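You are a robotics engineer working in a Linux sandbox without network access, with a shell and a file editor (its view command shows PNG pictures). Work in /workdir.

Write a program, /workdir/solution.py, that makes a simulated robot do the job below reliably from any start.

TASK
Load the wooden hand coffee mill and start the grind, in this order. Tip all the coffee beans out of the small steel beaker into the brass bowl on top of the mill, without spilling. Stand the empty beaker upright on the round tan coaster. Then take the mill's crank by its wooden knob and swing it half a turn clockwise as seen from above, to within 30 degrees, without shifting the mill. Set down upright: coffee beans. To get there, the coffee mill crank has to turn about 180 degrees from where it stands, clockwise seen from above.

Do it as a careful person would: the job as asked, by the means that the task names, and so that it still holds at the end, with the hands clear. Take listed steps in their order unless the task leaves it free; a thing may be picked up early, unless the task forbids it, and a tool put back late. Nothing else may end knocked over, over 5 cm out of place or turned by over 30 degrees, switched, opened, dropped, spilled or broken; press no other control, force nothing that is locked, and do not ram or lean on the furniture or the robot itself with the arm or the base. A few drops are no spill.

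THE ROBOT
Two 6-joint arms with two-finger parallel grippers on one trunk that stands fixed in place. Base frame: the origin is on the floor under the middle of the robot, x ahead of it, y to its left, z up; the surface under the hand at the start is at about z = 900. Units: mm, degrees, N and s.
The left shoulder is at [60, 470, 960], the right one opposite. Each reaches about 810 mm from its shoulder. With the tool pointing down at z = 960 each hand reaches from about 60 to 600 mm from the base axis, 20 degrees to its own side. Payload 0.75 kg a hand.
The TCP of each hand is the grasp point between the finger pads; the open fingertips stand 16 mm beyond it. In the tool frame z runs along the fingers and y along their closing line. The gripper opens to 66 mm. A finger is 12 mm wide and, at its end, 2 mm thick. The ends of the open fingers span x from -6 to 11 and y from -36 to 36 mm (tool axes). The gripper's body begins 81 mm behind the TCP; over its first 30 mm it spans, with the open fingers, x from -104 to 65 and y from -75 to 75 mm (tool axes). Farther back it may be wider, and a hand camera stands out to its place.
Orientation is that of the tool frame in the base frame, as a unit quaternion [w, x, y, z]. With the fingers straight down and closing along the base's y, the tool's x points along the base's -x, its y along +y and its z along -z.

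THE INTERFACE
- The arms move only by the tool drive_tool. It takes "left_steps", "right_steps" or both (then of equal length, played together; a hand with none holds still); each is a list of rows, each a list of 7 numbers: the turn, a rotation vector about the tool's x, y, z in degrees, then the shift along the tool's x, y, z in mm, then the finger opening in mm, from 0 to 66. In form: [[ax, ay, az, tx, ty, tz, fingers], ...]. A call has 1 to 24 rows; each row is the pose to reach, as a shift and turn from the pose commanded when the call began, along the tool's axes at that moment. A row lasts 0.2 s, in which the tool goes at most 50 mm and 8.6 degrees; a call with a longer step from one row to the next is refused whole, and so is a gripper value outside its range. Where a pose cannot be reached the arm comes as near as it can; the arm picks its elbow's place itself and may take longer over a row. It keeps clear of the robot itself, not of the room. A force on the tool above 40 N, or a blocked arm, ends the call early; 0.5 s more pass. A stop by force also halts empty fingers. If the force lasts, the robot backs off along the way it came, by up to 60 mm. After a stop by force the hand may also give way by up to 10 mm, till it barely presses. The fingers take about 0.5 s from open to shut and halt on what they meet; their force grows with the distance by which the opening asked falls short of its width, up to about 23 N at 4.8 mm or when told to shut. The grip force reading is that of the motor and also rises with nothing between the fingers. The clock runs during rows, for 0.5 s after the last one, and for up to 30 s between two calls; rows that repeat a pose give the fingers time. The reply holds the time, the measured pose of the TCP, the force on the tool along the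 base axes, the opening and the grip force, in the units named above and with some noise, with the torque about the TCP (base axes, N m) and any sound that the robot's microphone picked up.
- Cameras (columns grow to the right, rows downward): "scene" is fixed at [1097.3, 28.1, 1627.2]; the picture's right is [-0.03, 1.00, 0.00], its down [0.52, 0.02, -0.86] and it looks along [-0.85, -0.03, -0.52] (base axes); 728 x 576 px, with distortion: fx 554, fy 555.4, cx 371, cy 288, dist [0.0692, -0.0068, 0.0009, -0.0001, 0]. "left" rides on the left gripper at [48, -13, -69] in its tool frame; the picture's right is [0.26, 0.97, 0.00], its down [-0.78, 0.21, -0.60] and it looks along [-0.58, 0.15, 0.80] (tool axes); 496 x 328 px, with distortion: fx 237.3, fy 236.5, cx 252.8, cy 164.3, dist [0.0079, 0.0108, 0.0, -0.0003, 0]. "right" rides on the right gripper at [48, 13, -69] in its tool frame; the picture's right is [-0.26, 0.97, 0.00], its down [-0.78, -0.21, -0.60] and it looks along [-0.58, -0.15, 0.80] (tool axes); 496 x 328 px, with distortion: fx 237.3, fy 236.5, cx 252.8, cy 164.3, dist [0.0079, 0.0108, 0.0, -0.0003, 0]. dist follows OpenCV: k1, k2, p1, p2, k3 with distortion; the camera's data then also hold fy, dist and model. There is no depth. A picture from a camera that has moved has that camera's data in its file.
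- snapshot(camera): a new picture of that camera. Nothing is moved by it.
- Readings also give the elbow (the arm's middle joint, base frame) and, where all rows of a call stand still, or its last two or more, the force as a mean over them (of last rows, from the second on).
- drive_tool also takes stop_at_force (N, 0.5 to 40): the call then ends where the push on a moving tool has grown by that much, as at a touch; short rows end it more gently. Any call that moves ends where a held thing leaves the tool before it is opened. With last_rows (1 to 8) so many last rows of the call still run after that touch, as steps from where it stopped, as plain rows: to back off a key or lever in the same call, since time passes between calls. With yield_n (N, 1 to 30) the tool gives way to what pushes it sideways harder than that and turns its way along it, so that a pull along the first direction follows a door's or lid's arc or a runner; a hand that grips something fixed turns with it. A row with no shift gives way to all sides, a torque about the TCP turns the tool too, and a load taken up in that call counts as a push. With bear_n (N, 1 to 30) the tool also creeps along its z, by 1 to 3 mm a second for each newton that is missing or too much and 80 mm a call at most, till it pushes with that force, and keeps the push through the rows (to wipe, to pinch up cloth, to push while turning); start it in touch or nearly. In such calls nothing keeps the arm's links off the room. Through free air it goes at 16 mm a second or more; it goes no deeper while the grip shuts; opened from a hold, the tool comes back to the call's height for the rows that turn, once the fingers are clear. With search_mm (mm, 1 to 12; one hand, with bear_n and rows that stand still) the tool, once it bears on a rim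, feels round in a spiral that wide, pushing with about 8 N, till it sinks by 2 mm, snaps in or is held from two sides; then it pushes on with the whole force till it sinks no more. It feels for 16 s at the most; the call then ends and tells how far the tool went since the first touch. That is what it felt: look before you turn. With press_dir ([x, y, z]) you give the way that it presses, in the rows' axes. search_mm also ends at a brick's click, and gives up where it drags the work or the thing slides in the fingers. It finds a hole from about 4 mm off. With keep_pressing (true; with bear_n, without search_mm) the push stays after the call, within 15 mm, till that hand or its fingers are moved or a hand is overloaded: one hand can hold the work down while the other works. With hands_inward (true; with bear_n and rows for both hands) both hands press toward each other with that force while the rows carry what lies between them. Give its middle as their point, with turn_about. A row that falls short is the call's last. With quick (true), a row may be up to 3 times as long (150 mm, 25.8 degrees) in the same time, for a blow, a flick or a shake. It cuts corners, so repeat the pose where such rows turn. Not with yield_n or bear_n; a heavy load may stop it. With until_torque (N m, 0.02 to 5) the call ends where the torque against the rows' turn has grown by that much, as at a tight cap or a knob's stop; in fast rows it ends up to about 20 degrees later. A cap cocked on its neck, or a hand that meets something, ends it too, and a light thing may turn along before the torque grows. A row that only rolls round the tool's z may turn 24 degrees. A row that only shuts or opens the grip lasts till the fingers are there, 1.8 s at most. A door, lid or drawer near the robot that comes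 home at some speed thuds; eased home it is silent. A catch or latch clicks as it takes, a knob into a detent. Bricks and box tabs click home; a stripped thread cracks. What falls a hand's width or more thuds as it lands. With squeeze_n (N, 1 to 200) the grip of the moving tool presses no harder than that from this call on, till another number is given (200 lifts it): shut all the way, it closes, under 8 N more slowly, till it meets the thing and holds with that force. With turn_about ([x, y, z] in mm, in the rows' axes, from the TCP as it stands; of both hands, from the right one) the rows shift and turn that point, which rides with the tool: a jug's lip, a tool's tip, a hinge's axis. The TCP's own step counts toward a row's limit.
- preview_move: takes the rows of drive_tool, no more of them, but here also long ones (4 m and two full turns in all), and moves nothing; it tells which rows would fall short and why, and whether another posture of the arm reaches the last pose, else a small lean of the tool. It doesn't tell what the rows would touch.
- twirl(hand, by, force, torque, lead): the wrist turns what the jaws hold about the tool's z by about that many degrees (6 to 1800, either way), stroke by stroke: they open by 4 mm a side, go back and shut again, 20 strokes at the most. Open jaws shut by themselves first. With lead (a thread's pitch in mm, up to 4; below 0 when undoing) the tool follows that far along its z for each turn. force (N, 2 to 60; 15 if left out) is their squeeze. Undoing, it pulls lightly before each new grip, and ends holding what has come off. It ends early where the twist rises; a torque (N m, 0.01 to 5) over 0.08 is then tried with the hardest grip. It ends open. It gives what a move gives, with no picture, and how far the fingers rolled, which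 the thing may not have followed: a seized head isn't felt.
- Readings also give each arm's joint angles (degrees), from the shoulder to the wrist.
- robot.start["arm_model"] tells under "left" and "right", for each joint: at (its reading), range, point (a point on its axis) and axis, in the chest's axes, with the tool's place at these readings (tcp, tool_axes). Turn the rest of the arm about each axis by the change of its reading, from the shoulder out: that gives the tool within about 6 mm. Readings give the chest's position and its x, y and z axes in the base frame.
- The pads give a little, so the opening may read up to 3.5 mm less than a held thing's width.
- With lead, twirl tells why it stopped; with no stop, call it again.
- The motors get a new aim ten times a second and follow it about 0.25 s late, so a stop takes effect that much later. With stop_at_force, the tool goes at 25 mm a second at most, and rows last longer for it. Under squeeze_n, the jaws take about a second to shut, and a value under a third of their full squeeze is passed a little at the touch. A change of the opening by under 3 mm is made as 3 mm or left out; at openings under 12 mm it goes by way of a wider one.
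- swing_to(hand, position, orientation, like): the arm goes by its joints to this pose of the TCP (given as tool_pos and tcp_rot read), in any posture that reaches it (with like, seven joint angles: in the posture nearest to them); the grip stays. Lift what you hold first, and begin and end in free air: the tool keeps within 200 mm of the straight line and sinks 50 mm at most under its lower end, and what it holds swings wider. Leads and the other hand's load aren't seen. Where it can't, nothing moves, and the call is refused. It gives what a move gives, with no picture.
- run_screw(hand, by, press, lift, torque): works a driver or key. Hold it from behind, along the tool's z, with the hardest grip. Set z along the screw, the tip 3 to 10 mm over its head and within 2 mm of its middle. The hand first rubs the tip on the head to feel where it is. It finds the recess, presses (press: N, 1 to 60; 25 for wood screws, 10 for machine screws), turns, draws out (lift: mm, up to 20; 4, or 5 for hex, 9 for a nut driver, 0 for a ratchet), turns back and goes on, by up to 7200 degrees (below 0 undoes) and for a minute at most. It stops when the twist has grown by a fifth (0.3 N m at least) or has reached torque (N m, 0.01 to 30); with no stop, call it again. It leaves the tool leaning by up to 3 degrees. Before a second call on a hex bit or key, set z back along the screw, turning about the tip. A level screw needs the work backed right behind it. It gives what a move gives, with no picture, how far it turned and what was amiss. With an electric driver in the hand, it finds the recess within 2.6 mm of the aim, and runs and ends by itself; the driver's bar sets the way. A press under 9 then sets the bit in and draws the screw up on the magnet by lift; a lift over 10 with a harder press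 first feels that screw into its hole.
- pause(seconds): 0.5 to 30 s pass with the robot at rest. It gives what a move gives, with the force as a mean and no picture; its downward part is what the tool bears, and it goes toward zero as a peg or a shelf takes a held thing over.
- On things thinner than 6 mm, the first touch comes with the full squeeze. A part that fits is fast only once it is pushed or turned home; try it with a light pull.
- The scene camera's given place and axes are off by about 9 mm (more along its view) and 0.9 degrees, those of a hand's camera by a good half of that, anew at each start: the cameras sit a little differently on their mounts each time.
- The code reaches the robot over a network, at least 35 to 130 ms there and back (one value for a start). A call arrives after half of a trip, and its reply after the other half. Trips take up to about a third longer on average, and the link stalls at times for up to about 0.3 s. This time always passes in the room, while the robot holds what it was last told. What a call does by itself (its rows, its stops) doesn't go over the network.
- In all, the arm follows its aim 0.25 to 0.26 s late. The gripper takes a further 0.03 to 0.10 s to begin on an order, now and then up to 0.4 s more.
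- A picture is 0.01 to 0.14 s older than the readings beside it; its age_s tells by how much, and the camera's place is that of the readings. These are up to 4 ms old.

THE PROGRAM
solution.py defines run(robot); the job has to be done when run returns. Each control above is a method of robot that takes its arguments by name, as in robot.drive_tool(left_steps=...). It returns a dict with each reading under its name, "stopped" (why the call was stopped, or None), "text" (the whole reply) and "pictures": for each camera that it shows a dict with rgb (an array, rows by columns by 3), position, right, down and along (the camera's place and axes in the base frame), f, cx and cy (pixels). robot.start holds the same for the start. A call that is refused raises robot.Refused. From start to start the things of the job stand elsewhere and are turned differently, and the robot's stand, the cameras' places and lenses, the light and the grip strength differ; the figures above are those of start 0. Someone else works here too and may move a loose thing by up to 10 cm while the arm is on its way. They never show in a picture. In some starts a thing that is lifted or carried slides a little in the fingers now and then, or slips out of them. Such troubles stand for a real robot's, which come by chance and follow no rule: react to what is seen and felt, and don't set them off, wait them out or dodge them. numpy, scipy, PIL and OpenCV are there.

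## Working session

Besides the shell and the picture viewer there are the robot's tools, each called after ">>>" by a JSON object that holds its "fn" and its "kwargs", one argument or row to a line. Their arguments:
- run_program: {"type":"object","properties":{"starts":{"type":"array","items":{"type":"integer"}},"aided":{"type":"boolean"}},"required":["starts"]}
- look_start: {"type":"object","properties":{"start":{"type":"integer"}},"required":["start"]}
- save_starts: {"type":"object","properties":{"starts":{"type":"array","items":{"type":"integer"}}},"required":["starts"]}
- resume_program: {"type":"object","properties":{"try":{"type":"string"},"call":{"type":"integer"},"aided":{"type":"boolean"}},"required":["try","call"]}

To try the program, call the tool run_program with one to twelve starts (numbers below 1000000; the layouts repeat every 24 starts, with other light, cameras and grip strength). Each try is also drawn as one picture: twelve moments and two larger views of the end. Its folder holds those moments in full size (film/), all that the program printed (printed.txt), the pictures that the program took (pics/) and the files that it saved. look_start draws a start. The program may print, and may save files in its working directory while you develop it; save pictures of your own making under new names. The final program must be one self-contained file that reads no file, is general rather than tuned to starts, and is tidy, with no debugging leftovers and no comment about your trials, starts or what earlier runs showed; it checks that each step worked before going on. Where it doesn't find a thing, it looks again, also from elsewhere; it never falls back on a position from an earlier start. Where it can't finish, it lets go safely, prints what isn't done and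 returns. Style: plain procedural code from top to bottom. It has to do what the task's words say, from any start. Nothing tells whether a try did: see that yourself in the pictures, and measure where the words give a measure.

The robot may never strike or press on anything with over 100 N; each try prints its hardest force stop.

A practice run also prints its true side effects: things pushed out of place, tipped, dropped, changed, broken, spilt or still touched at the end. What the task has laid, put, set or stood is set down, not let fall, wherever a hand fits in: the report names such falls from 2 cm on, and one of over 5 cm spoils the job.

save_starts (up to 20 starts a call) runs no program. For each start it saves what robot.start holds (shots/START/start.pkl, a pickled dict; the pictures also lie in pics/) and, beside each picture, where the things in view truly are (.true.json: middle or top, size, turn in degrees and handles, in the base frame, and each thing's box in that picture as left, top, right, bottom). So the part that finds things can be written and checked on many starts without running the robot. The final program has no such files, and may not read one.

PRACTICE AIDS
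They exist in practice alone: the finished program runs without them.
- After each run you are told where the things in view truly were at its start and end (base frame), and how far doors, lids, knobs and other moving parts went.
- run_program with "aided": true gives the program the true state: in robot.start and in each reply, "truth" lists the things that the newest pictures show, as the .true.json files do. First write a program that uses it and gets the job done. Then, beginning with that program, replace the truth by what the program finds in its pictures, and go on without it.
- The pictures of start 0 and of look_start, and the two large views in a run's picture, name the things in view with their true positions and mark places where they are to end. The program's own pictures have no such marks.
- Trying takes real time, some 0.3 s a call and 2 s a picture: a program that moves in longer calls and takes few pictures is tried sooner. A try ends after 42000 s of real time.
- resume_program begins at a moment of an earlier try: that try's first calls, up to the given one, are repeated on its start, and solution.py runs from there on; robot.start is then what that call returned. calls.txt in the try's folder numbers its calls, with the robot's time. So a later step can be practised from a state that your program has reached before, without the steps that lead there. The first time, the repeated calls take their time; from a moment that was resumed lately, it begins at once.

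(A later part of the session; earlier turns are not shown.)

```bash
cd /workdir && wc -l src/*.py dev/*.py && cat build.sh && cat src/a_head.py
```

```text
   304 src/a_head.py
   161 src/b_motion.py
   426 src/c_vision.py
   157 src/d_look.py
   383 src/e_job.py
    49 dev/base.py
    27 dev/e1.py
    29 dev/e2.py
    17 dev/e3.py
    31 dev/kin.py
    69 dev/kinsim.py
     7 dev/multi.py
    29 dev/off.py
    19 dev/show.py
    10 dev/t1.py
    17 dev/t10.py
    21 dev/t11.py
    26 dev/t12.py
    14 dev/t13.py
    19 dev/t14.py
    23 dev/t15.py
     6 dev/t16.py
    20 dev/t17.py
    14 dev/t18.py
    11 dev/t19.py
    16 dev/t2.py
    63 dev/t3.py
    28 dev/t4.py
    33 dev/t5.py
    12 dev/t6.py
    17 dev/t7.py
    15 dev/t8.py
    23 dev/t9.py
   155 dev/vis0.py
     7 dev/x_crank.py
    18 dev/x_play.py
    37 dev/x_var.py
    63 dev/z_log.py
  2376 total
#!/bin/bash
# ./build.sh            -> the plain program;  ./build.sh dev [extra.py] -> with logging
cd /workdir
if [ "$1" = dev ]; then cat src/*.py $2 dev/z_log.py > solution.py; else cat src/*.py > solution.py; fi
python -m py_compile solution.py && wc -l solution.py
"""Load the hand coffee mill and start the grind.

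The beaker, the mill and the coaster are found by fitting their outlines to the pictures. One Kalman
filter holds their places together with the errors of the joints and the cameras, so every picture
also calibrates the robot. Units: mm, degrees, N and s; rotations are 3 x 3 matrices.
"""
from contextlib import suppress
from types import SimpleNamespace

import cv2
import numpy as np
from scipy.spatial.distance import cdist
from scipy.spatial.transform import Rotation

HANDS = ("left", "right")
OTHER = {"left": "right", "right": "left"}
X, Y, Z = np.eye(3)
TABLE = 900.0

# The arms.
SHOULDER = {"left": np.array([60.0, 470.0, 960.0]), "right": np.array([60.0, -470.0, 960.0])}
UPPER_ARM = np.array([59.55, 0.0, 300.0])
FOREARM, HAND_LENGTH, OPEN = 300.0, 199.7, 66.0
JOINT_SIGN = {"left": np.array([-1, 1, 1, -1, 1, -1]), "right": np.ones(6)}
JOINT_LOW = np.array([-120, -75, 20, -150, -98, -170])
JOINT_HIGH = np.array([120, 66, 164, 150, 120, 170])
FINGER_BALLS = [(4, 2, 11, 6), (3, 5, 0, 9), (2, 9, -15, 13), (0, 14, -33, 18), (0, 19, -55, 24)]
BODY_BALLS = [(8, -54, -98, 25), (8, -18, -98, 25), (8, 18, -98, 25), (8, 54, -98, 25), (48, -12, -77, 17),
              (48, 12, -77, 17), (36, 0, -100, 27), (-79, -8, -113, 26), (-79, 8, -113, 26), (-48, 0, -118, 24),
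              (0, 0, -135, 38), (0, 0, -170, 38), (0, 0, -205, 42)]

# The things, each with its origin in the middle of its foot; the crank's is in the middle of its knob.
# A solid is (kind, r0, z0, r1, z1): a square box or a cone from radius r0 at z0 to r1 at z1. A cone names its sharp ends.
CUP_HEIGHT, CUP_RIM, CUP_FOOT = 85.0, 31.0, 26.0
BOWL_TOP, BOWL_RIM = 160.8, 56.3
CRANK_LENGTH, CRANK_TOP, KNOB_RADIUS, KNOB_MIDDLE, KNOB_TOP = 70.0, 199.5, 12.0, 224.0, 244.0
COASTER_RADIUS, COASTER_HEIGHT = 47.0, 7.0
SOLIDS = {
    "mill": [("box", 64.7, 0, 64.7, 9.7), ("box", 57.7, 9.7, 57.7, 85.3), ("box", 61.8, 85.3, 61.8, 95.7),
             ("cone", 27.2, 100.8, 50.8, 124.2), ("cone", 50.8, 124.2, 53.8, 158)],
    "crank": [("cone foot", 7.5, -20, KNOB_RADIUS, -18), ("cone", KNOB_RADIUS, -18, KNOB_RADIUS, 17),
              ("cone top", KNOB_RADIUS, 18, 7.5, 20)],
    "cup": [("cone foot", CUP_FOOT, 0, CUP_RIM - 0.2, CUP_HEIGHT - 1)],
    "coaster": [("cone foot top", COASTER_RADIUS, 0, COASTER_RADIUS, COASTER_HEIGHT)],
}
RIMS = {"mill": (BOWL_RIM, BOWL_TOP, 1.65), "cup": (CUP_RIM - 0.8, CUP_HEIGHT - 0.6, 0.8)}

# The filter's state, with each part's standard deviation before the first picture.
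PRIOR = {
    "left joints": [1.0, 0.6, 0.7, 2.2, 1.8, 4.0], "right joints": [1.0, 0.6, 0.7, 2.2, 1.8, 4.0],
    "left lens": [0.4] * 3, "right lens": [0.4] * 3, "scene lens": [0.7] * 3 + [10.0] * 3,
    "mill": [30.0, 30.0, 10.0], "bridge": [0.0], "crank": [10.0], "cup": [30.0, 30.0, 1.0], "coaster": [30.0, 30.0],
    "grasp": [2.0] * 6,
}
ENDS = np.cumsum([len(sigma) for sigma in PRIOR.values()])
AT = {name: slice(end - len(PRIOR[name]), end) for name, end in zip(PRIOR, ENDS)}
JOINT_DRIFT = np.array([0.08, 0.08, 0.08, 0.3, 0.3, 0.4])
GOOD_FIT = {"mill": 0.45, "crank": 0.5, "cup": 0.58, "coaster": 0.55}
WORK_AREA = np.array([220.0, -540.0]), np.array([660.0, 440.0])
MIDDLE = {"mill": 130.0, "cup": 55.0, "coaster": 45.0}

# The pour: by the beaker's tilt, how far its lip is from the mill's axis and how high over the bowl's rim.
POUR_TILT = [0, 30, 50, 65, 80, 95, 130]
POUR_RADIUS = [110, 85, 55, 38, 33, 32, 35]
POUR_HEIGHT = [50, 42, 34, 25, 15, 10, 9]
GRIP_HEIGHT, GRIP_WIDTH, KNOB_GRIP, KNOB_SQUEEZE = 47.0, 55.0, 232.0, 2.0


class Stuck(Exception):
    """A step cannot be done."""


class Stopped(Stuck):
    """The robot ended a move early."""


# ---------------------------------------------------------------- geometry

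def unit(v):
    return v / np.maximum(np.linalg.norm(v, axis=-1, keepdims=True), 1e-9)


def turn(vector):
    """The rotation matrices of rotation vectors in degrees."""
    vector = np.asarray(vector, float)
    return Rotation.from_rotvec(np.radians(vector).reshape(-1, 3)).as_matrix().reshape(vector.shape + (3,))


def about(axis, angle):
    return turn(np.asarray(angle, float)[..., None] * axis)


def turn_vector(rot):
    return np.degrees(Rotation.from_matrix(rot.reshape(-1, 3, 3)).as_rotvec()).reshape(rot.shape[:-1])


def inverse(rot):
    return np.swapaxes(rot, -1, -2)


def apply(rot, v):
    return (rot @ np.asarray(v, float)[..., None])[..., 0]


def wrap(angle):
    return (angle + 180) % 360 - 180


def azimuth(v):
    return np.degrees(np.arctan2(v[..., 1], v[..., 0]))


def toward(angle):
    """Level unit vectors at these azimuths."""
    a = np.radians(angle)
    return np.stack([np.cos(a), np.sin(a), 0 * a], -1)


def pointing(heading, pitch, roll=0.0):
    """The tool's rotation with its fingers along a heading, pitched down and rolled."""
    return about(Z, heading) @ about(Y, 90 + np.asarray(pitch)) @ about(Z, roll)


def grid(*axes):
    """All combinations of the given values, as one flat array for each axis."""
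    return [a.ravel().astype(float) for a in np.meshgrid(*axes, indexing="ij")]


# ---------------------------------------------------------------- the arms' kinematics

def forward(hand, q):
    """TCP, tool rotation, elbow and wrist for joint angles of shape (..., 6)."""
    q = np.moveaxis(np.asarray(q, float), -1, 0)
    upper = about(Z, q[0]) @ about(Y, q[1])
    fore = upper @ about(Y, q[2] - 90)
    rot = fore @ about(X, q[3]) @ about(Y, q[4]) @ about(X, q[5]) @ about(Y, 90)
    elbow = SHOULDER[hand] + upper @ UPPER_ARM
    wrist = elbow + fore[..., 0] * FOREARM
    return wrist + rot[..., 2] * HAND_LENGTH, rot, elbow, wrist


def joints_for(hand, pos, rot):
    """Joint angles for tool poses, with the forearm rolled by 90 degrees at most; NaN out of reach."""
    wrist = pos - rot[..., 2] * HAND_LENGTH - SHOULDER[hand]
    span, upper = np.linalg.norm(wrist, axis=-1), np.linalg.norm(UPPER_ARM)
    rise = np.degrees(np.arcsin(wrist[..., 2] / span))
    at_shoulder, at_wrist = (np.degrees(np.arccos(np.clip((a * a + span ** 2 - b * b) / (2 * a * span), -1, 1)))
                             for a, b in ((upper, FOREARM), (FOREARM, upper)))
    waist = azimuth(wrist)
    shoulder = np.degrees(np.arctan2(UPPER_ARM[2], UPPER_ARM[0])) - rise - at_shoulder
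    elbow = 90 - rise + at_wrist - shoulder
    rest = inverse(about(Z, waist) @ about(Y, shoulder + elbow - 90)) @ rot @ about(Y, -90)
    side = np.where(rest[..., 2, 0] > 0, -1, 1)
    bend = side * np.degrees(np.arccos(np.clip(rest[..., 0, 0], -1, 1)))
    twist = np.degrees(np.arctan2(side * rest[..., 1, 0], -side * rest[..., 2, 0] + 1e-7))
    rest = inverse(about(X, twist) @ about(Y, bend)) @ rest
    roll = np.degrees(np.arctan2(rest[..., 2, 1], rest[..., 1, 1]))
    q = np.stack([waist, shoulder, elbow, twist, bend, roll], -1)
    return np.where((span < upper + FOREARM - 4)[..., None], q, np.nan)


def nearest_wrist(q, like):
    """Of the two wrist postures that give the same pose, the one nearer to `like`."""
    flipped = np.concatenate([q[..., :3], wrap(q[..., 3:4] + 180), -q[..., 4:5], wrap(q[..., 5:] + 180)], -1)
    nearer = np.abs(flipped - like).sum(-1) < np.abs(q - like).sum(-1)
    return np.where(nearer[..., None], flipped, q)


def joint_path(hand, pos, rot, like=None):
    """Continuous joint angles along tool paths of shape (..., steps); NaN where they leave the joints' range."""
    q = joints_for(hand, pos, rot)
    for k in range(q.shape[-2]):
        like = q[..., k, :] = q[..., k, :] if like is None else nearest_wrist(q[..., k, :], like)
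    return np.where(((q >= JOINT_LOW) & (q <= JOINT_HIGH)).all(-1, keepdims=True), q, np.nan)


def read_joints(reply, hand):
    return np.delete(np.array(reply[f"{hand}_joint angles"], float), 2) * JOINT_SIGN[hand]


def read_pose(reply, hand):
    quaternion = np.roll(np.array(reply[f"{hand}_tcp_rot"], float), -1)
    return np.array(reply[f"{hand}_tool_pos"], float), Rotation.from_quat(quaternion).as_matrix()


def tool_pose(w, hand, x=None):
    """Where the tool truly is: its reading, corrected by the joints' errors."""
    x = w.x if x is None else x
    q = read_joints(w.reply, hand)
    pos, rot = read_pose(w.reply, hand)
    (read_pos, true_pos), (read_rot, true_rot), _, _ = forward(hand, [q, q + x[AT[f"{hand} joints"]]])
    return pos + true_pos - read_pos, true_rot @ read_rot.T @ rot


def true_joints(w, hand):
    return read_joints(w.reply, hand) + w.x[AT[f"{hand} joints"]]


def cup_in_tool(w, x=None):
    """The held beaker's foot and rotation in the tool's frame."""
    error = (w.x if x is None else x)[AT["grasp"]]
    pos, rot = w.grasp
    return turn(error[:3]) @ pos + error[3:], turn(error[:3]) @ rot


def thing_pose(w, name, x=None):
    """A thing's origin and rotation in the base frame."""
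    x = w.x if x is None else x
    if name == "cup" and w.holder:
        pos, rot = tool_pose(w, w.holder, x)
        foot, lean = cup_in_tool(w, x)
        return pos + rot @ foot, rot @ lean
    if name == "cup":
        return x[AT["cup"]] + TABLE * Z, np.eye(3)
    if name == "coaster":
        return np.r_[x[AT["coaster"]], TABLE], np.eye(3)
    foot, rot = np.r_[x[AT["mill"]][:2], TABLE], about(Z, x[AT[name]][-1])
    return foot + (name == "crank") * rot @ [CRANK_LENGTH, 0, KNOB_MIDDLE], rot


# ---------------------------------------------------------------- clearance

def arm_balls(hand, q, width):
    """Centres and radii of balls that cover the gripper and the forearm."""
    fingers = [(x, side * (y + width / 2), z, r) for x, y, z, r in FINGER_BALLS for side in (-1, 1)]
    local = np.array(fingers + BODY_BALLS, float)
    pos, rot, elbow, wrist = forward(hand, q)
    share = np.linspace(0.2, 1, 5)[:, None]
    forearm = wrist[..., None, :] + share * (elbow - wrist)[..., None, :]
    centres = np.concatenate([pos[..., None, :] + local[:, :3] @ inverse(rot), forearm], -2)
    return centres, np.r_[local[:, 3], np.full(5, 36.0)]


def cup_points():
    height, angle = grid(np.linspace(0, CUP_HEIGHT, 5), np.arange(0, 360, 24))
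    radius = CUP_FOOT + (CUP_RIM - CUP_FOOT) * height / CUP_HEIGHT
    return toward(angle) * radius[:, None] + height[:, None] * Z


def to_post(points, foot, radius, height):
    side = np.hypot(points[..., 0] - foot[0], points[..., 1] - foot[1]) - radius
    above = points[..., 2] - foot[2] - height
    return np.hypot(np.maximum(side, 0), np.maximum(above, 0)) + np.minimum(np.maximum(side, above), 0)


def to_rod(points, a, b, radius):
    along = np.clip(((points - a) * (b - a)).sum(-1) / ((b - a) ** 2).sum(-1), 0, 1)
    return np.linalg.norm(points - a - along[..., None] * (b - a), axis=-1) - radius


def to_things(w, points, skip=()):
    """Distance from points to the table, the things on it, and the clutter that may stand beyond them."""
    gaps = [np.full(points.shape[:-1], 300.0)]
    if "table" not in skip:
        gaps.append(points[..., 2] - TABLE)
    if "mill" in w.known:
        foot, rot = thing_pose(w, "mill")
        corner = np.abs((points - foot) @ rot) - [65, 65, 97]
        gaps.append(np.linalg.norm(np.maximum(corner, 0), axis=-1) + np.minimum(corner.max(-1), 0))
        gaps.append(to_post(points, foot, BOWL_RIM + 2, BOWL_TOP + 2))
        gaps.append(to_post(points, foot, 8, CRANK_TOP + 1))
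        if "crank" in w.known:
            bridge = foot + 176 * Z
            gaps.append(to_rod(points, bridge, bridge + 48 * toward(w.x[AT["mill"]][2] + w.x[AT["bridge"]][0]), 8))
            if "crank" not in skip:
                knob = thing_pose(w, "crank")[0]
                gaps.append(to_rod(points, foot + 196 * Z, knob - 28 * Z, 7))
                gaps.append(to_rod(points, knob - 19 * Z, knob + 12 * Z, KNOB_RADIUS + 1))
        else:
            gaps.append(to_post(points, foot, CRANK_LENGTH + KNOB_RADIUS, KNOB_TOP))
    if "cup" in w.known and not w.holder and "cup" not in skip:
        gaps.append(to_post(points, thing_pose(w, "cup")[0], CUP_RIM, CUP_HEIGHT))
    if "unseen" not in skip:
        # Until a thing is found it may be anywhere; beyond the work there may be jugs and taller appliances.
        for name, height in (("mill", KNOB_TOP), ("cup", CUP_HEIGHT)):
            if name not in w.known:
                gaps.append(np.maximum(points[..., 2] - TABLE - height, 230 - points[..., 0]))
        for beyond, height in ((660, 180), (760, 500)):
            gaps.append(np.maximum(points[..., 2] - TABLE - height, beyond - points[..., 0]))
    return np.min(gaps, 0)


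def clearance(w, hand, q, skip=(), width=OPEN):
    """The least distance of an arm and its load from everything else; negative where q is NaN."""
    valid = ~np.isnan(q).any(-1)
    gap = np.full(valid.shape, -100.0)
    if not valid.any():
        return gap
    q = q[valid]
    centres, radii = arm_balls(hand, q, width)
    gaps = [to_things(w, centres, skip) - radii]
    if "other arm" not in skip:
        for posture in [true_joints(w, OTHER[hand]), *w.arms[OTHER[hand]].ahead]:
            others, sizes = arm_balls(OTHER[hand], posture, OPEN)
            apart = cdist(centres.reshape(-1, 3), others) - sizes - 15
            gaps.append(apart.min(1).reshape(centres.shape[:-1]) - radii)
    gaps.append(to_post(centres, SHOULDER[hand], 70, 60)[:, :-5] - radii[:-5])
    if w.holder == hand:
        foot, lean = cup_in_tool(w)
        pos, rot, _, _ = forward(hand, q)
        gaps.append(to_things(w, pos[:, None] + (foot + cup_points() @ lean.T) @ inverse(rot), skip))
    gap[valid] = np.concatenate(gaps, -1).min(-1)
    return gap
```

```bash
cd /workdir && cat src/b_motion.py
```

```text
# ---------------------------------------------------------------- moving

def friction_lag(hand, q, sense):
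    """How far each joint stays above its command, by the way it last moved (sense from -1 to 1)."""
    reach = np.linalg.norm((forward(hand, q)[3] - SHOULDER[hand])[:2])
    rising = np.array([-0.12, -0.33 + 0.0014 * reach, -0.05, -0.3, -0.2, -0.3])
    falling = np.array([0.12, 0.2 + 0.005 * reach, 0.9, 0.3, 0.6, 0.3])
    return (rising * (1 + sense) + falling * (1 - sense)) / 2


def commanded_pose(w, hand, aim):
    """The pose to ask for so that the joints come to read `aim`."""
    arm = w.arms[hand]
    arm.sense = np.clip(arm.sense + (aim - arm.aim) / 0.12, -1, 1)
    arm.aim = aim
    return forward(hand, aim - friction_lag(hand, aim, arm.sense))[:2]


def check_arrival(w, hand):
    """Raises if the move ended early, which leaves the joints free of friction, or if the beaker is lost."""
    arm = w.arms[hand]
    if w.reply["stopped"]:
        arm.aim, arm.sense = read_joints(w.reply, hand), np.zeros(6)
        arm.command = commanded_pose(w, hand, arm.aim)
        raise Stopped(w.reply["stopped"])
    if np.linalg.norm(read_pose(w.reply, hand)[0] - forward(hand, arm.aim)[0]) > 45:
        raise Stuck(f"the {hand} arm fell short")
    if w.holder == hand and arm.opening < OPEN and not holds_cup(w, hand):
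        raise Stuck("the beaker slipped from the fingers")


def swing(w, hand, goal):
    """Moves by the joints, through free air, to true joint angles; in two halves if the robot refuses the whole."""
    arm, start = w.arms[hand], aimed_joints(w, hand)
    before = arm.aim, arm.sense
    pos, rot = commanded_pose(w, hand, goal - w.x[AT[f"{hand} joints"]])
    try:
        w.reply = w.robot.swing_to(hand=hand, position=pos.tolist(),
                                   orientation=np.roll(Rotation.from_matrix(rot).as_quat(), 1).tolist(),
                                   like=np.insert(arm.aim * JOINT_SIGN[hand], 2, 0).tolist())
    except w.robot.Refused:
        arm.aim, arm.sense = before
        if np.abs(goal - start).max() < 10:
            raise Stuck(f"the {hand} arm cannot swing there")
        swing(w, hand, (start + goal) / 2)
        return swing(w, hand, goal)
    arm.command = pos, rot
    check_arrival(w, hand)


def drive(w, hand, poses, **options):
    """Sends tool poses, as the motors read them, and checks that they were played."""
    arm = w.arms[hand]
    for first in range(0, len(poses), 24):
        part, (origin, axes) = poses[first:first + 24], arm.command
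        rows = [np.r_[turn_vector(axes.T @ rot), (pos - origin) @ axes, arm.opening].tolist() for pos, rot in part]
        w.reply = w.robot.drive_tool(**{f"{hand}_steps": rows}, **options)
        arm.command = part[-1]
        if w.reply["stopped"]:
            break
    check_arrival(w, hand)


def follow(w, hand, path, mm=22.0, degrees=5.0):
    """Moves through true joint angles, by at most so much in a row, allowing for the joints' errors and friction."""
    arm, poses = w.arms[hand], []
    for goal in path - w.x[AT[f"{hand} joints"]]:
        pos, rot, _, _ = forward(hand, np.linspace(arm.aim, goal, 9))
        rows = 8 * max(np.linalg.norm(np.diff(pos, axis=0), axis=1).max() / mm,
                       np.linalg.norm(turn_vector(inverse(rot[:-1]) @ rot[1:]), axis=1).max() / degrees,
                       np.abs(goal - arm.aim).max() / 80)
        poses += [commanded_pose(w, hand, q) for q in np.linspace(arm.aim, goal, int(rows) + 2)[1:]]
    drive(w, hand, poses)


def aimed_joints(w, hand):
    return w.arms[hand].aim + w.x[AT[f"{hand} joints"]]


def glide(w, hand, pos, rot, **speed):
    """Moves the tool through true poses."""
    path = joint_path(hand, pos, np.broadcast_to(rot, pos.shape + (3,)), aimed_joints(w, hand))
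    if np.isnan(path).any():
        raise Stuck(f"the {hand} arm cannot reach")
    follow(w, hand, path, **speed)


def shift(w, hand, offset, **speed):
    """Moves the tool along a straight line."""
    pos, rot, _, _ = forward(hand, aimed_joints(w, hand))
    steps = int(np.linalg.norm(offset) / 12) + 2
    glide(w, hand, np.linspace(pos, pos + offset, steps)[1:], rot, **speed)


def set_fingers(w, hand, opening, **options):
    w.arms[hand].opening = opening
    drive(w, hand, [w.arms[hand].command] * 4, **options)
    return w.reply[f"{hand}_width"]


def detours(hand, q):
    """A posture itself, and the same raised, drawn back toward the shoulder and turned to point away from it."""
    pos, rot, _, _ = forward(hand, q)
    up, back, straighten = grid([0, 50, 120, 200, 280], [0, 70, 160], [0, 1])
    outward = unit((pos - SHOULDER[hand]) * [1, 1, 0])
    shifted = pos + up[:, None] * Z - back[:, None] * outward
    turned = about(Z, straighten * wrap(azimuth(outward) - azimuth(rot[:, 2]))) @ rot
    options = joint_path(hand, shifted[1:, None], turned[1:, None], q)[:, 0]
    return np.vstack([q, options[~np.isnan(options).any(1)]])


def leg_cost(w, hand, start, end, least):
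    """The cost of straight legs in joint space: their length, more near things, endless under the least clearance."""
    start, end = np.broadcast_arrays(start, end)
    q = np.moveaxis(np.linspace(start, end, 18), 0, -2)
    gap = clearance(w, hand, q)
    pos, rot, _, _ = forward(hand, q)
    step = np.linalg.norm(np.diff(pos, axis=-2), axis=-1) + np.abs(end - start).sum(-1, keepdims=True) / 30
    cost = (step * (1 + (np.maximum(50 - np.minimum(gap[..., 1:], gap[..., :-1]), 0) / 12) ** 2)).sum(-1)
    allowed = gap.min(-1) > least
    if w.holder == hand:
        upright = (rot @ cup_in_tool(w)[1])[..., 2, 2].min(-1)
        allowed &= (upright > 0.8) | w.emptied
        cost += 1500 * (1 - upright)
    return np.where(allowed, cost, np.inf)


def travel(w, hand, goal):
    """Moves to a posture along the cheapest way that keeps clear of everything."""
    start = aimed_joints(w, hand)
    if np.abs(goal - start).max() < 0.5:
        return
    least = min(12, clearance(w, hand, np.array([start, goal])).min() - 3)
    if not w.holder == hand and leg_cost(w, hand, start, goal, 45) < np.inf:
        path = [goal]
    else:
        first, last = detours(hand, start), detours(hand, goal)
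        cost = (leg_cost(w, hand, start, first, least)[:, None] + leg_cost(w, hand, last, goal, least)
                + np.array([leg_cost(w, hand, q, last, least) for q in first]))
        if np.isinf(cost.min()):
            raise Stuck(f"the {hand} arm finds no free way")
        i, j = np.unravel_index(cost.argmin(), cost.shape)
        path = [first[i]] * int(i > 0) + [last[j]] * int(j > 0) + [goal]
    for q in path:
        swing(w, hand, q)


def awkwardness(q):
    """A penalty for joint paths of shape (n, steps, 6) with fast, cramped or stretched joints."""
    q = np.nan_to_num(q)
    haste = np.maximum(np.abs(np.diff(q, axis=-2)).max((-1, -2), initial=0) - 12, 0)
    straight_wrist = np.maximum(15 - np.abs(q[..., 4]).min(-1), 0)
    cramped = np.maximum(12 - np.minimum(q - JOINT_LOW, JOINT_HIGH - q).min((-1, -2)), 0)
    stretched = np.interp(q[..., 2].min(-1), [24, 36, 50], [30, 6, 0])
    return 0.6 * haste + 0.15 * straight_wrist + 0.3 * cramped + stretched


def path_merit(w, hand, q, enough, skip=()):
    """Rates joint paths by their clearance, up to `enough`, and by their ease."""
    return np.minimum(clearance(w, hand, q, skip).min(-1), enough) - awkwardness(q)
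```

```bash
cd /workdir && cat src/c_vision.py
```

```text
# ---------------------------------------------------------------- pictures

def make_view(picture):
    """A picture with its lens; `rot` turns base axes into the camera's right, down and along."""
    left, _, right = np.linalg.svd(np.array([picture["right"], picture["down"], picture["along"]], float))
    rgb = np.asarray(picture["rgb"], np.float32)[..., :3]
    return SimpleNamespace(
        rot=left @ right, eye=np.array(picture["position"], float),
        focal=np.array([picture["f"], picture.get("fy", picture["f"])]), centre=np.array([picture["cx"], picture["cy"]]),
        dist=np.array(picture.get("dist", [0] * 5), float), image=cv2.GaussianBlur(rgb, (0, 0), 0.55) / 140,
        fingers=np.zeros(rgb.shape[:2], np.float32))


def project(view, points):
    local = (points - view.eye) @ view.rot.T
    depth = np.maximum(local[..., 2], 1.0)
    x, y = local[..., 0] / depth, local[..., 1] / depth
    k1, k2, p1, p2, k3 = view.dist
    r2 = np.minimum(x * x + y * y, 3)
    gain = 1 + r2 * (k1 + r2 * (k2 + r2 * k3))
    bent = np.stack([x * gain + 2 * p1 * x * y + p2 * (r2 + 2 * x * x),
                     y * gain + 2 * p2 * x * y + p1 * (r2 + 2 * y * y)], -1)
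    return bent * view.focal + view.centre


def sample(image, pixels):
    """The image's channels at pixels of shape (n, ..., 2)."""
    where = pixels.astype(np.float32).reshape(len(pixels), -1, 2)
    values = cv2.remap(image, where, None, cv2.INTER_LINEAR, borderMode=cv2.BORDER_REPLICATE)
    return values.reshape(pixels.shape[:-1] + (-1,))


def in_picture(view, pixels):
    inside = ((pixels > 3) & (pixels < np.array(view.fingers.shape[::-1]) - 4)).all(-1)
    return inside & (sample(view.fingers, pixels)[..., 0] < 0.5)


def edge_normals(view, points, tangents, outward):
    """The pixels of edge points, and unit vectors across the edge there that point outward."""
    pixels = project(view, points)
    along = unit(project(view, points + 0.2 * tangents) - pixels)
    across = np.stack([along[..., 1], -along[..., 0]], -1)
    sign = ((project(view, points + 0.2 * outward) - pixels) * across).sum(-1, keepdims=True)
    return pixels, np.where(sign < 0, -across, across)


def find_edges(view, pixels, normals, polarity, reach):
    """Along each normal, the offset of the likeliest edge and its strength from 0 to 1.

    Polarity 1 asks for an edge that gets brighter outward, -1 for one that gets darker, 0 for any.
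    """
    steps = np.arange(-reach - 1, reach + 1.1, 0.5)
    line = pixels[:, None] + steps[:, None] * normals[:, None]
    aside = (normals[:, ::-1] * [1, -1])[:, None]
    profile = sum(sample(view.image, line + k * aside) for k in (-1, 0, 1)) / 3
    change = profile[:, 2:] - profile[:, :-2]
    slope = np.where(polarity[:, None] == 0, np.linalg.norm(change, axis=2), polarity[:, None] * change.sum(2) * 0.58)
    middle = slope[:, 1:-1]
    peaks = (middle >= slope[:, :-2]) & (middle > slope[:, 2:])
    merit = peaks * np.sqrt(np.maximum(middle, 0)) * np.exp(-(steps[2:-2] / reach) ** 2)
    best, row = merit.argmax(1) + 1, np.arange(len(pixels))
    before, top, after = (slope[row, best + k] for k in (-1, 0, 1))
    offset = steps[best + 1] + 0.5 * np.clip(0.5 * (before - after) / np.minimum(before - 2 * top + after, -1e-6), -1, 1)
    return offset, np.clip(top / 0.1, 0, 1) * (merit.max(1) > 0)


def robust_step(misfit, value, weights, prior, reach):
    """Lowers the weighted misfit in pixels plus the prior's pull to zero; gives the value and its information."""
    scale = max(0.5, reach / 4)
    for _ in range(3):
        now = misfit(value)
        slopes = np.stack([(misfit(value + step) - now) / 0.01 for step in 0.01 * np.eye(len(value))], 1)
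        weighted = slopes * (weights / (1 + (now / scale) ** 2) / (2 * scale) ** 2)[:, None]
        information = slopes.T @ weighted + prior
        value = value - np.linalg.solve(information, weighted.T @ now + prior @ value)
    return value, information


def finger_edges(width):
    """Points, tangents and outward directions along the outline of the two fingers, in the tool's frame."""
    lines = [((8.75, 0, 16), (-0.96, -0.08, 15.85), Z, np.linspace(0.25, 0.75, 6)),
             ((-0.96, -0.08, 15.85), (-15.5, 3.96, -24), -Y, np.linspace(0.08, 1, 14)),
             ((8.75, 2.06, 16), (16.8, 19.4, -24), Z, np.linspace(0.08, 0.7, 14))]
    edges = []
    for mirror in ([1, 1, 1], [1, -1, 1]):
        for a, b, outward, shares in lines:
            a, b = (np.array([a, b]) + width / 2 * Y) * mirror
            edges += [(a + share * (b - a), unit(b - a), outward * mirror) for share in shares]
    return np.array(edges).transpose(1, 0, 2)


def find_mount(picture, reply, hand):
    """A hand camera's place and rotation in the tool's frame, from the fingers in its picture."""
    view = make_view(picture)
    pos, rot = read_pose(reply, hand)
    eye, axes = rot.T @ (view.eye - pos), view.rot @ rot
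    points, tangents, outward = finger_edges(reply[f"{hand}_width"])
    view.image = 0.5 * np.log(view.image + 0.1)

    def mounted(error):
        view.eye, view.rot = eye + error[3:], axes @ turn(error[:3])
        return view

    error, prior = np.zeros(6), np.diag(np.array([0.5] * 3 + [4.5] * 3) ** -2)
    for reach in (40, 30, 20, 12, 8, 5, 3, 2, 2):
        if reach == 3:
            view.image = make_view(picture).image
        pixels, normals = edge_normals(mounted(error), points, tangents, outward)
        offset, strength = find_edges(view, pixels, normals, np.ones(len(points)), reach)
        error, _ = robust_step(lambda e: ((project(mounted(e), points) - pixels) * normals).sum(1) - offset,
                               error, strength, prior, reach)
    mounted(error)
    return SimpleNamespace(eye=view.eye, rot=view.rot, quality=np.mean((np.abs(offset) < 1) & (strength > 0.2)))


def finger_mask(view, mount, width):
    lens = SimpleNamespace(**{**vars(view), "eye": mount.eye, "rot": mount.rot})
    corners = np.array([(8.75, 0, 16), (8.75, 2, 16), (-1, 0, 16), (-24, 6.5, -48), (22, 30, -48), (22, 6, -48)])
    mask = np.zeros_like(view.fingers)
    for mirror in ([1, 1, 1], [1, -1, 1]):
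        cv2.fillConvexPoly(mask, cv2.convexHull(project(lens, (corners + width / 2 * Y) * mirror).astype(np.int32)), 1)
    return cv2.dilate(mask, np.ones((7, 7)))


def camera_pose(w, view, x=None):
    """A camera's place and rotation, as the filter has them."""
    x = w.x if x is None else x
    error = x[AT[f"{view.camera} lens"]]
    if view.camera == "scene":
        return view.given.eye + error[3:], view.given.rot @ turn(error[:3])
    pos, rot = tool_pose(w, view.camera, x)
    mount, tilt, tips = w.mounts[view.camera], turn(error), 10 * Z
    return pos + rot @ (tips + tilt @ (mount.eye - tips)), mount.rot @ (rot @ tilt).T


def snapshot(w, camera):
    """A new picture, with the arms at rest; the joints' errors may have changed with the posture since the last."""
    w.reply = w.robot.pause(seconds=0.6)
    for hand in HANDS:
        q, at = read_joints(w.reply, hand), AT[f"{hand} joints"]
        travel = min(np.linalg.norm(q - w.pictured[hand]) / 100, 1.5)
        w.cov[at, at] += np.diag(JOINT_DRIFT ** 2) * (travel + 0.03)
        w.pictured[hand] = q
    picture = w.robot.snapshot(camera=camera)["pictures"][camera]
    view = make_view(picture)
    view.camera, view.given = camera, SimpleNamespace(eye=view.eye, rot=view.rot)
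    if camera != "scene":
        view.fingers = finger_mask(view, w.mounts[camera], w.reply[f"{camera}_width"])
    view.eye, view.rot = camera_pose(w, view)
    return view


# ---------------------------------------------------------------- outlines of the things

def box_edges(solid, eye):
    _, half, low, _, high = solid
    edges, shares = [], np.linspace(-0.9, 0.9, 10)[:, None]
    for angle in (0, 90, 180, 270):
        face, along = toward(angle), toward(angle + 90)
        seen = eye @ face > half
        for height, cap_seen in ((low, eye[2] < low), (high, eye[2] > high)):
            if seen or cap_seen:
                edges.append((half * (face + shares * along) + height * Z, along, face, 0))
        if seen != (eye @ along > half):
            edges.append((half * (face + along) + np.arange(low + 5, high, 8)[:, None] * Z, Z, face, 0))
    return edges


def cone_edges(solid, eye, ends):
    _, r0, low, r1, high = solid
    flare = (r1 - r0) / (high - low)
    radius_at_eye, edges = r0 + flare * (eye[2] - low), []
    around = toward(np.arange(0, 360, 7.5 if r0 > 20 else 15))
    for end, radius, height, cap_seen in (("foot", r0, low, eye[2] < low), ("top", r1, high, eye[2] > high)):
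        out = around[(around @ eye > radius_at_eye) != cap_seen]
        if end in ends:
            edges.append((radius * out + height * Z, np.cross(Z, out), out, 0))
    if abs(radius_at_eye) < np.hypot(eye[0], eye[1]):
        heights = np.arange(low + 2.5, high, 4 if r0 > 20 else 2)[:, None]
        for side in (-1, 1):
            out = toward(azimuth(eye) + side * np.degrees(np.arccos(radius_at_eye / np.hypot(eye[0], eye[1]))))
            edges.append(((r0 + flare * (heights - low)) * out + heights * Z, unit(flare * out + Z), out, 0))
    return edges


def rim_edges(rim, eye, focal):
    """The two sides of a thin bright rim; blur keeps them about a pixel from its middle at least."""
    radius, height, half = rim
    out = toward(np.arange(0, 360, 6))
    middle, tangent = radius * out + height * Z, np.cross(Z, out)
    across = unit(np.cross(eye - middle, tangent))
    across *= np.sign((across * out).sum(1, keepdims=True) + 1e-9)
    half = np.hypot(half, 0.75 * np.linalg.norm(eye - height * Z) / focal)
    return [(middle - half * across, tangent, across, 1), (middle + half * across, tangent, across, -1)]


def blocked(points, eye, solid):
    """Whether a solid stands between each point and the eye."""
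    kind, r0, low, r1, high = solid
    flare = (r1 - r0) / (high - low)
    faces = toward(np.arange(0, 360, 90 if kind == "box" else 15)) - flare * Z
    limits = np.r_[np.full(len(faces), r0 - flare * low), high, -low] - 0.9
    faces = np.vstack([faces, Z, -Z])
    rate = (eye - points) @ faces.T + 1e-9
    crossing = (limits - points @ faces.T) / rate
    return np.where(rate < 0, crossing, 0).max(-1) < np.where(rate > 0, crossing, 1).min(-1)


def outline(name, eye, focal):
    """Points, tangents, outward directions and polarities of a thing's edges, seen from an eye in its frame."""
    edges, rims = [], []
    open_top = name in RIMS and unit(eye - RIMS[name][1] * Z)[2] > 0.15
    if open_top:
        rims = rim_edges(RIMS[name], eye, focal)
    for solid in SOLIDS[name]:
        ends = solid[0] + (" top" if name == "cup" and not open_top else "")
        edges += box_edges(solid, eye) if solid[0] == "box" else cone_edges(solid, eye, ends)
    if name == "crank" and eye[2] > 100:
        along = np.arange(-60, -10, 3)[:, None] * X + (CRANK_TOP - KNOB_MIDDLE) * Z
        edges += [(along + 6 * side * Y, X, side * Y, -1) for side in (-1, 1)]
    points, tangents, outward, polarity = (
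        np.vstack([np.broadcast_to(edge[k], edge[0].shape) for edge in rims + edges]) for k in range(4))
    hidden = np.any([blocked(points, eye, solid) for solid in SOLIDS[name]], 0)
    hidden[:sum(len(rim[0]) for rim in rims)] = False
    return points[~hidden], tangents[~hidden], outward[~hidden], polarity[~hidden, 0]


def in_sight(w, camera, eye, name, points):
    """Whether points of a thing are seen past the other things and the arms."""
    seen = np.ones(points.shape[:-1], bool)
    for other in sorted(w.known - {name, "coaster"}):
        foot, rot = thing_pose(w, other)
        for solid in SOLIDS[other]:
            seen &= ~blocked((points - foot) @ rot, (eye - foot) @ rot, solid)
    for hand in HANDS:
        if hand != camera:
            for centre, radius in zip(*arm_balls(hand, true_joints(w, hand), w.reply[f"{hand}_width"])):
                seen &= to_rod(centre, points, eye, radius) > 0
    return seen


def seen_outline(w, view, name, foot, rot):
    """The part of a thing's outline that the picture can show, relative to its foot, and its share of the whole."""
    points, tangents, outward, polarity = outline(name, (view.eye - foot) @ rot, view.focal[0])
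    points, tangents, outward = points @ rot.T, tangents @ rot.T, outward @ rot.T
    seen = in_picture(view, project(view, foot + points)) & in_sight(w, view.camera, view.eye, name, foot + points)
    return points[seen], tangents[seen], outward[seen], polarity[seen], seen.mean()


# ---------------------------------------------------------------- fitting, searching and the filter

def pose_slopes(w, view, name, x):
    """How a thing's turn and shift against the camera change with the filter's state."""
    def relative(state):
        eye, axes = camera_pose(w, view, state)
        foot, rot = thing_pose(w, name, state)
        return (axes @ (foot - eye)) @ view.rot, view.rot.T @ axes @ rot

    foot, rot = relative(x)
    parts = [f"{view.camera} lens", f"{view.camera} joints", name, "mill" if name == "crank" else name]
    parts += [f"{w.holder} joints", "grasp"] if name == "cup" and w.holder else []
    slopes = np.zeros((6, len(x)))
    for part in set(parts) & set(AT):
        for k in range(AT[part].start, AT[part].stop):
            moved_foot, moved_rot = relative(x + 0.01 * (np.arange(len(x)) == k))
            slopes[:, k] = np.r_[turn_vector(moved_rot @ rot.T), moved_foot - foot] / 0.01
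    return slopes


def edge_field(view, blur):
    """For each pixel the brightness slope, and the direction of the colour edge as a doubled angle."""
    soft = cv2.GaussianBlur(view.image, (0, 0), blur)
    slope_x, slope_y = (cv2.Sobel(soft, cv2.CV_32F, dx, 1 - dx, scale=1 / 8) for dx in (1, 0))
    field = np.dstack([part.sum(2) for part in (slope_x, slope_y, slope_x ** 2 - slope_y ** 2, 2 * slope_x * slope_y)])
    size = np.sqrt(np.hypot(field[..., 2], field[..., 3]))[..., None] + 0.025
    return field / np.dstack([1.7 * size, 1.7 * size, size ** 2, size ** 2])


def match(view, field, name, feet, rots):
    """How well the picture's edges suit a thing's outline in each of some poses near each other."""
    rots = np.broadcast_to(rots, (len(feet), 3, 3))
    middle, rot = feet.mean(0), rots[len(rots) // 2]
    edges = outline(name, (view.eye - middle) @ rot, view.focal[0])
    points, tangents, outward, polarity = (part[edges[3] >= 0] for part in edges)
    nx, ny = edge_normals(view, middle + points @ rot.T, tangents @ rot.T, outward @ rot.T)[1].T
    pixels = project(view, feet[:, None] + points @ inverse(rots))
    gx, gy, along, askew = np.moveaxis(sample(field, pixels), -1, 0)
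    suits = np.where(polarity > 0, gx * nx + gy * ny, along * (nx * nx - ny * ny) + askew * 2 * nx * ny)
    return (suits * in_picture(view, pixels)).mean(1)


def refine(w, view, name, pose, error, prior, reaches):
    """Improves the turn and shift of a thing's pose by the picture's edges, sought within ever fewer pixels."""
    foot, rot = pose
    for reach in reaches:
        turned = turn(error[:3])
        points, tangents, outward, polarity, share = seen_outline(w, view, name, foot + error[3:], turned @ rot)
        if len(points) < 15:
            return SimpleNamespace(quality=0.0, share=0.0, surprise=0.0, error=0 * error, information=prior)
        pixels, normals = edge_normals(view, foot + error[3:] + points, tangents, outward)
        offset, strength = find_edges(view, pixels, normals, polarity, reach)
        points = points @ turned

        def misfit(e):
            return ((project(view, foot + e[3:] + points @ turn(e[:3]).T) - pixels) * normals).sum(1) - offset

        error, information = robust_step(misfit, error, strength, prior, reach)
    return SimpleNamespace(quality=np.mean(np.minimum(2 * strength, 1) * np.exp(-(misfit(error) / 0.9) ** 2)),
                           share=share, surprise=error @ prior @ error, error=error, information=information)


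def swivelled(view, name, pose, error, prior):
    """A rim fits however the rest is turned about it: gives the likeliest such turn and shift."""
    foot, rot = pose
    turns = error[:3] + np.stack(grid(np.arange(-4, 5), np.arange(-4, 5), np.arange(-14, 15, 2) * (name == "mill")), 1)
    rim = RIMS[name][1] * rot[:, 2]
    errors = np.unique(np.hstack([turns, error[3:] + turn(error[:3]) @ rim - turn(turns) @ rim]), axis=0)
    scores = match(view, edge_field(view, 0.9), name, foot + errors[:, 3:], turn(errors[:, :3]) @ rot)
    return errors[np.argmax(scores - 0.003 * (errors @ prior * errors).sum(1))]


def credit(result):
    return result.quality - 0.003 * result.surprise


def fit(w, view, name, x, cov, guess=None):
    """Fits a thing's outline, from its place in the state x or in a guess. Gives the new state and how well it fits."""
    view.eye, view.rot = camera_pose(w, view, x)
    pose, slopes = thing_pose(w, name, x), pose_slopes(w, view, name, x)
    ray = pose[0] - view.eye
    spread = slopes @ cov @ slopes.T + np.diag([0.3] * 3 + [0.4] * 3) ** 2
    spread[3:, 3:] += np.outer(ray, ray) * 0.005 ** 2
    prior, error = np.linalg.inv(spread), np.zeros(6) if guess is None else slopes @ (guess - x)
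    blur = np.sqrt(np.trace(spread[3:, 3:])) * view.focal[0] / max(np.linalg.norm(ray), 100) * (guess is None)
    result = refine(w, view, name, pose, error, prior, [r for r in (10, 8, 6, 4) if r < 2.5 * blur + 2] + [3, 2, 2])
    if name in RIMS and result.quality > 0.3:
        error = swivelled(view, name, pose, result.error, prior)
        result = max(result, refine(w, view, name, pose, error, prior, [3, 2, 2]), key=credit)
    gain = cov @ slopes.T @ prior
    result.x = x + gain @ result.error
    result.cov = cov - gain @ (spread - np.linalg.inv(result.information)) @ gain.T
    return result


def reset(x, cov, part, value, sigma):
    """The filter's state with one part set anew."""
    x, cov, at = x.copy(), cov.copy(), AT[part]
    x[at], cov[at, :], cov[:, at] = value, 0, 0
    cov[at, at] = np.diag(np.square(sigma))
    return x, cov


def colours(view, points):
    """Median brightness, blueness and greenness (as logarithms) at groups of points of shape (n, m, 3)."""
    red, green, blue = np.moveaxis(np.log(sample(view.image, project(view, points)) + 0.06), -1, 0)
    return np.moveaxis(np.median([(red + green) / 2, blue - red, green - red], axis=-1), 0, -1)


def looks_like(view, name, feet):
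    """From 0 to 1, how well the colours at these places suit a thing that stands there."""
    ring = toward(np.arange(0, 360, 30))
    spots = np.stack(grid(np.arange(280, 620, 20), np.arange(-350, 350, 20), [TABLE]), 1)
    spots = spots[in_picture(view, project(view, spots))]
    if len(spots) < 10:
        return np.ones(len(feet))
    table = colours(view, spots[:, None])
    table = np.median(table[table[:, 0] >= np.percentile(table[:, 0], 45)], 0)

    def shade(radius, height):
        return (colours(view, feet[:, None] + radius * ring + height * Z) - table).T

    def above(value, low, high):
        return np.clip((value - low) / (high - low), 0, 1)

    if name == "mill":
        light, blue, _ = shade(45, 70)
        return above(-light, 0.05, 0.3) * above(-blue - table[1], 0.05, 0.2)
    if name == "cup":
        light, blue, green = shade(17, CUP_HEIGHT)
        return above(-light, 0.1, 0.4) * above(0.45 - np.abs(blue + table[1]) - np.abs(green + table[2]), 0, 0.15)
    (light, blue, green), (_, blue_around, _) = shade(38, COASTER_HEIGHT), shade(60, 0)
    return above(blue_around - blue, 0.02, 0.1) * above(light, -0.9, -0.6) * above(green, -0.3, -0.18)


def distinct(scores, places, count, apart):
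    """The best few places that are not too near a better one."""
    chosen = []
    for place in np.asarray(places)[np.argsort(scores)[::-1][:300]]:
        if len(chosen) < count and all(np.linalg.norm((place - other)[:2]) > apart for other in chosen):
            chosen.append(place)
    return chosen


def likely_places(view, name, low, high):
    """The few places (x, y, yaw) in a rectangle of the table where a thing's outline suits the picture best."""
    distance = np.linalg.norm(np.r_[(low + high) / 2, TABLE + 50] - view.eye)
    step = np.clip(3 * distance / view.focal[0], 3, 5)
    field, scores, places = edge_field(view, 0.5 * step * view.focal[0] / distance), [], []
    for corner in zip(*grid(np.arange(low[0], high[0], 60), np.arange(low[1], high[1], 60))):
        feet = np.stack(grid(np.arange(0, 60, step), np.arange(0, 60, step), [TABLE]), 1) + [*corner, 0]
        feet = feet[in_picture(view, project(view, feet + SOLIDS[name][-1][4] / 2 * Z)) & (feet[:, :2] <= high).all(1)
                    & (np.linalg.norm(feet + MIDDLE[name] * Z - view.eye, axis=1) > 80 + MIDDLE[name] / 4)]
        feet = feet[looks_like(view, name, feet) > 0.3] if len(feet) else feet
        for yaw in (np.arange(-45, 45, 9) if name == "mill" else [0]) if len(feet) else []:
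            score = match(view, field, name, feet, about(Z, yaw))
            scores.append(score.max())
            places.append([*feet[score.argmax(), :2], yaw])
    return distinct(scores, places, 4, 12)


def search(w, view, name, low, high):
    """The best fit of a thing that may stand anywhere in a rectangle of the table."""
    view.eye, view.rot = camera_pose(w, view)
    best = SimpleNamespace(quality=0.0, share=0.0, surprise=0.0)
    for x, y, yaw in likely_places(view, name, low, high):
        raised = COASTER_HEIGHT * ("coaster" in w.known and np.linalg.norm(w.x[AT["coaster"]] - [x, y]) < 35)
        yaw += 90 * round((w.x[AT["mill"]][2] - yaw) / 90)
        value, sigma = {"mill": ([x, y, yaw], [25, 25, 6]), "cup": ([x, y, raised], [20, 20, 1]),
                        "coaster": ([x, y], [20, 20])}[name]
        result = fit(w, view, name, *reset(w.x, w.cov, name, value, sigma))
        if result.share > 0.35:
            result.quality *= looks_like(view, name, np.array([[x, y, TABLE]]))[0] ** 0.3
            best = max(best, result, key=credit)
    return best
```

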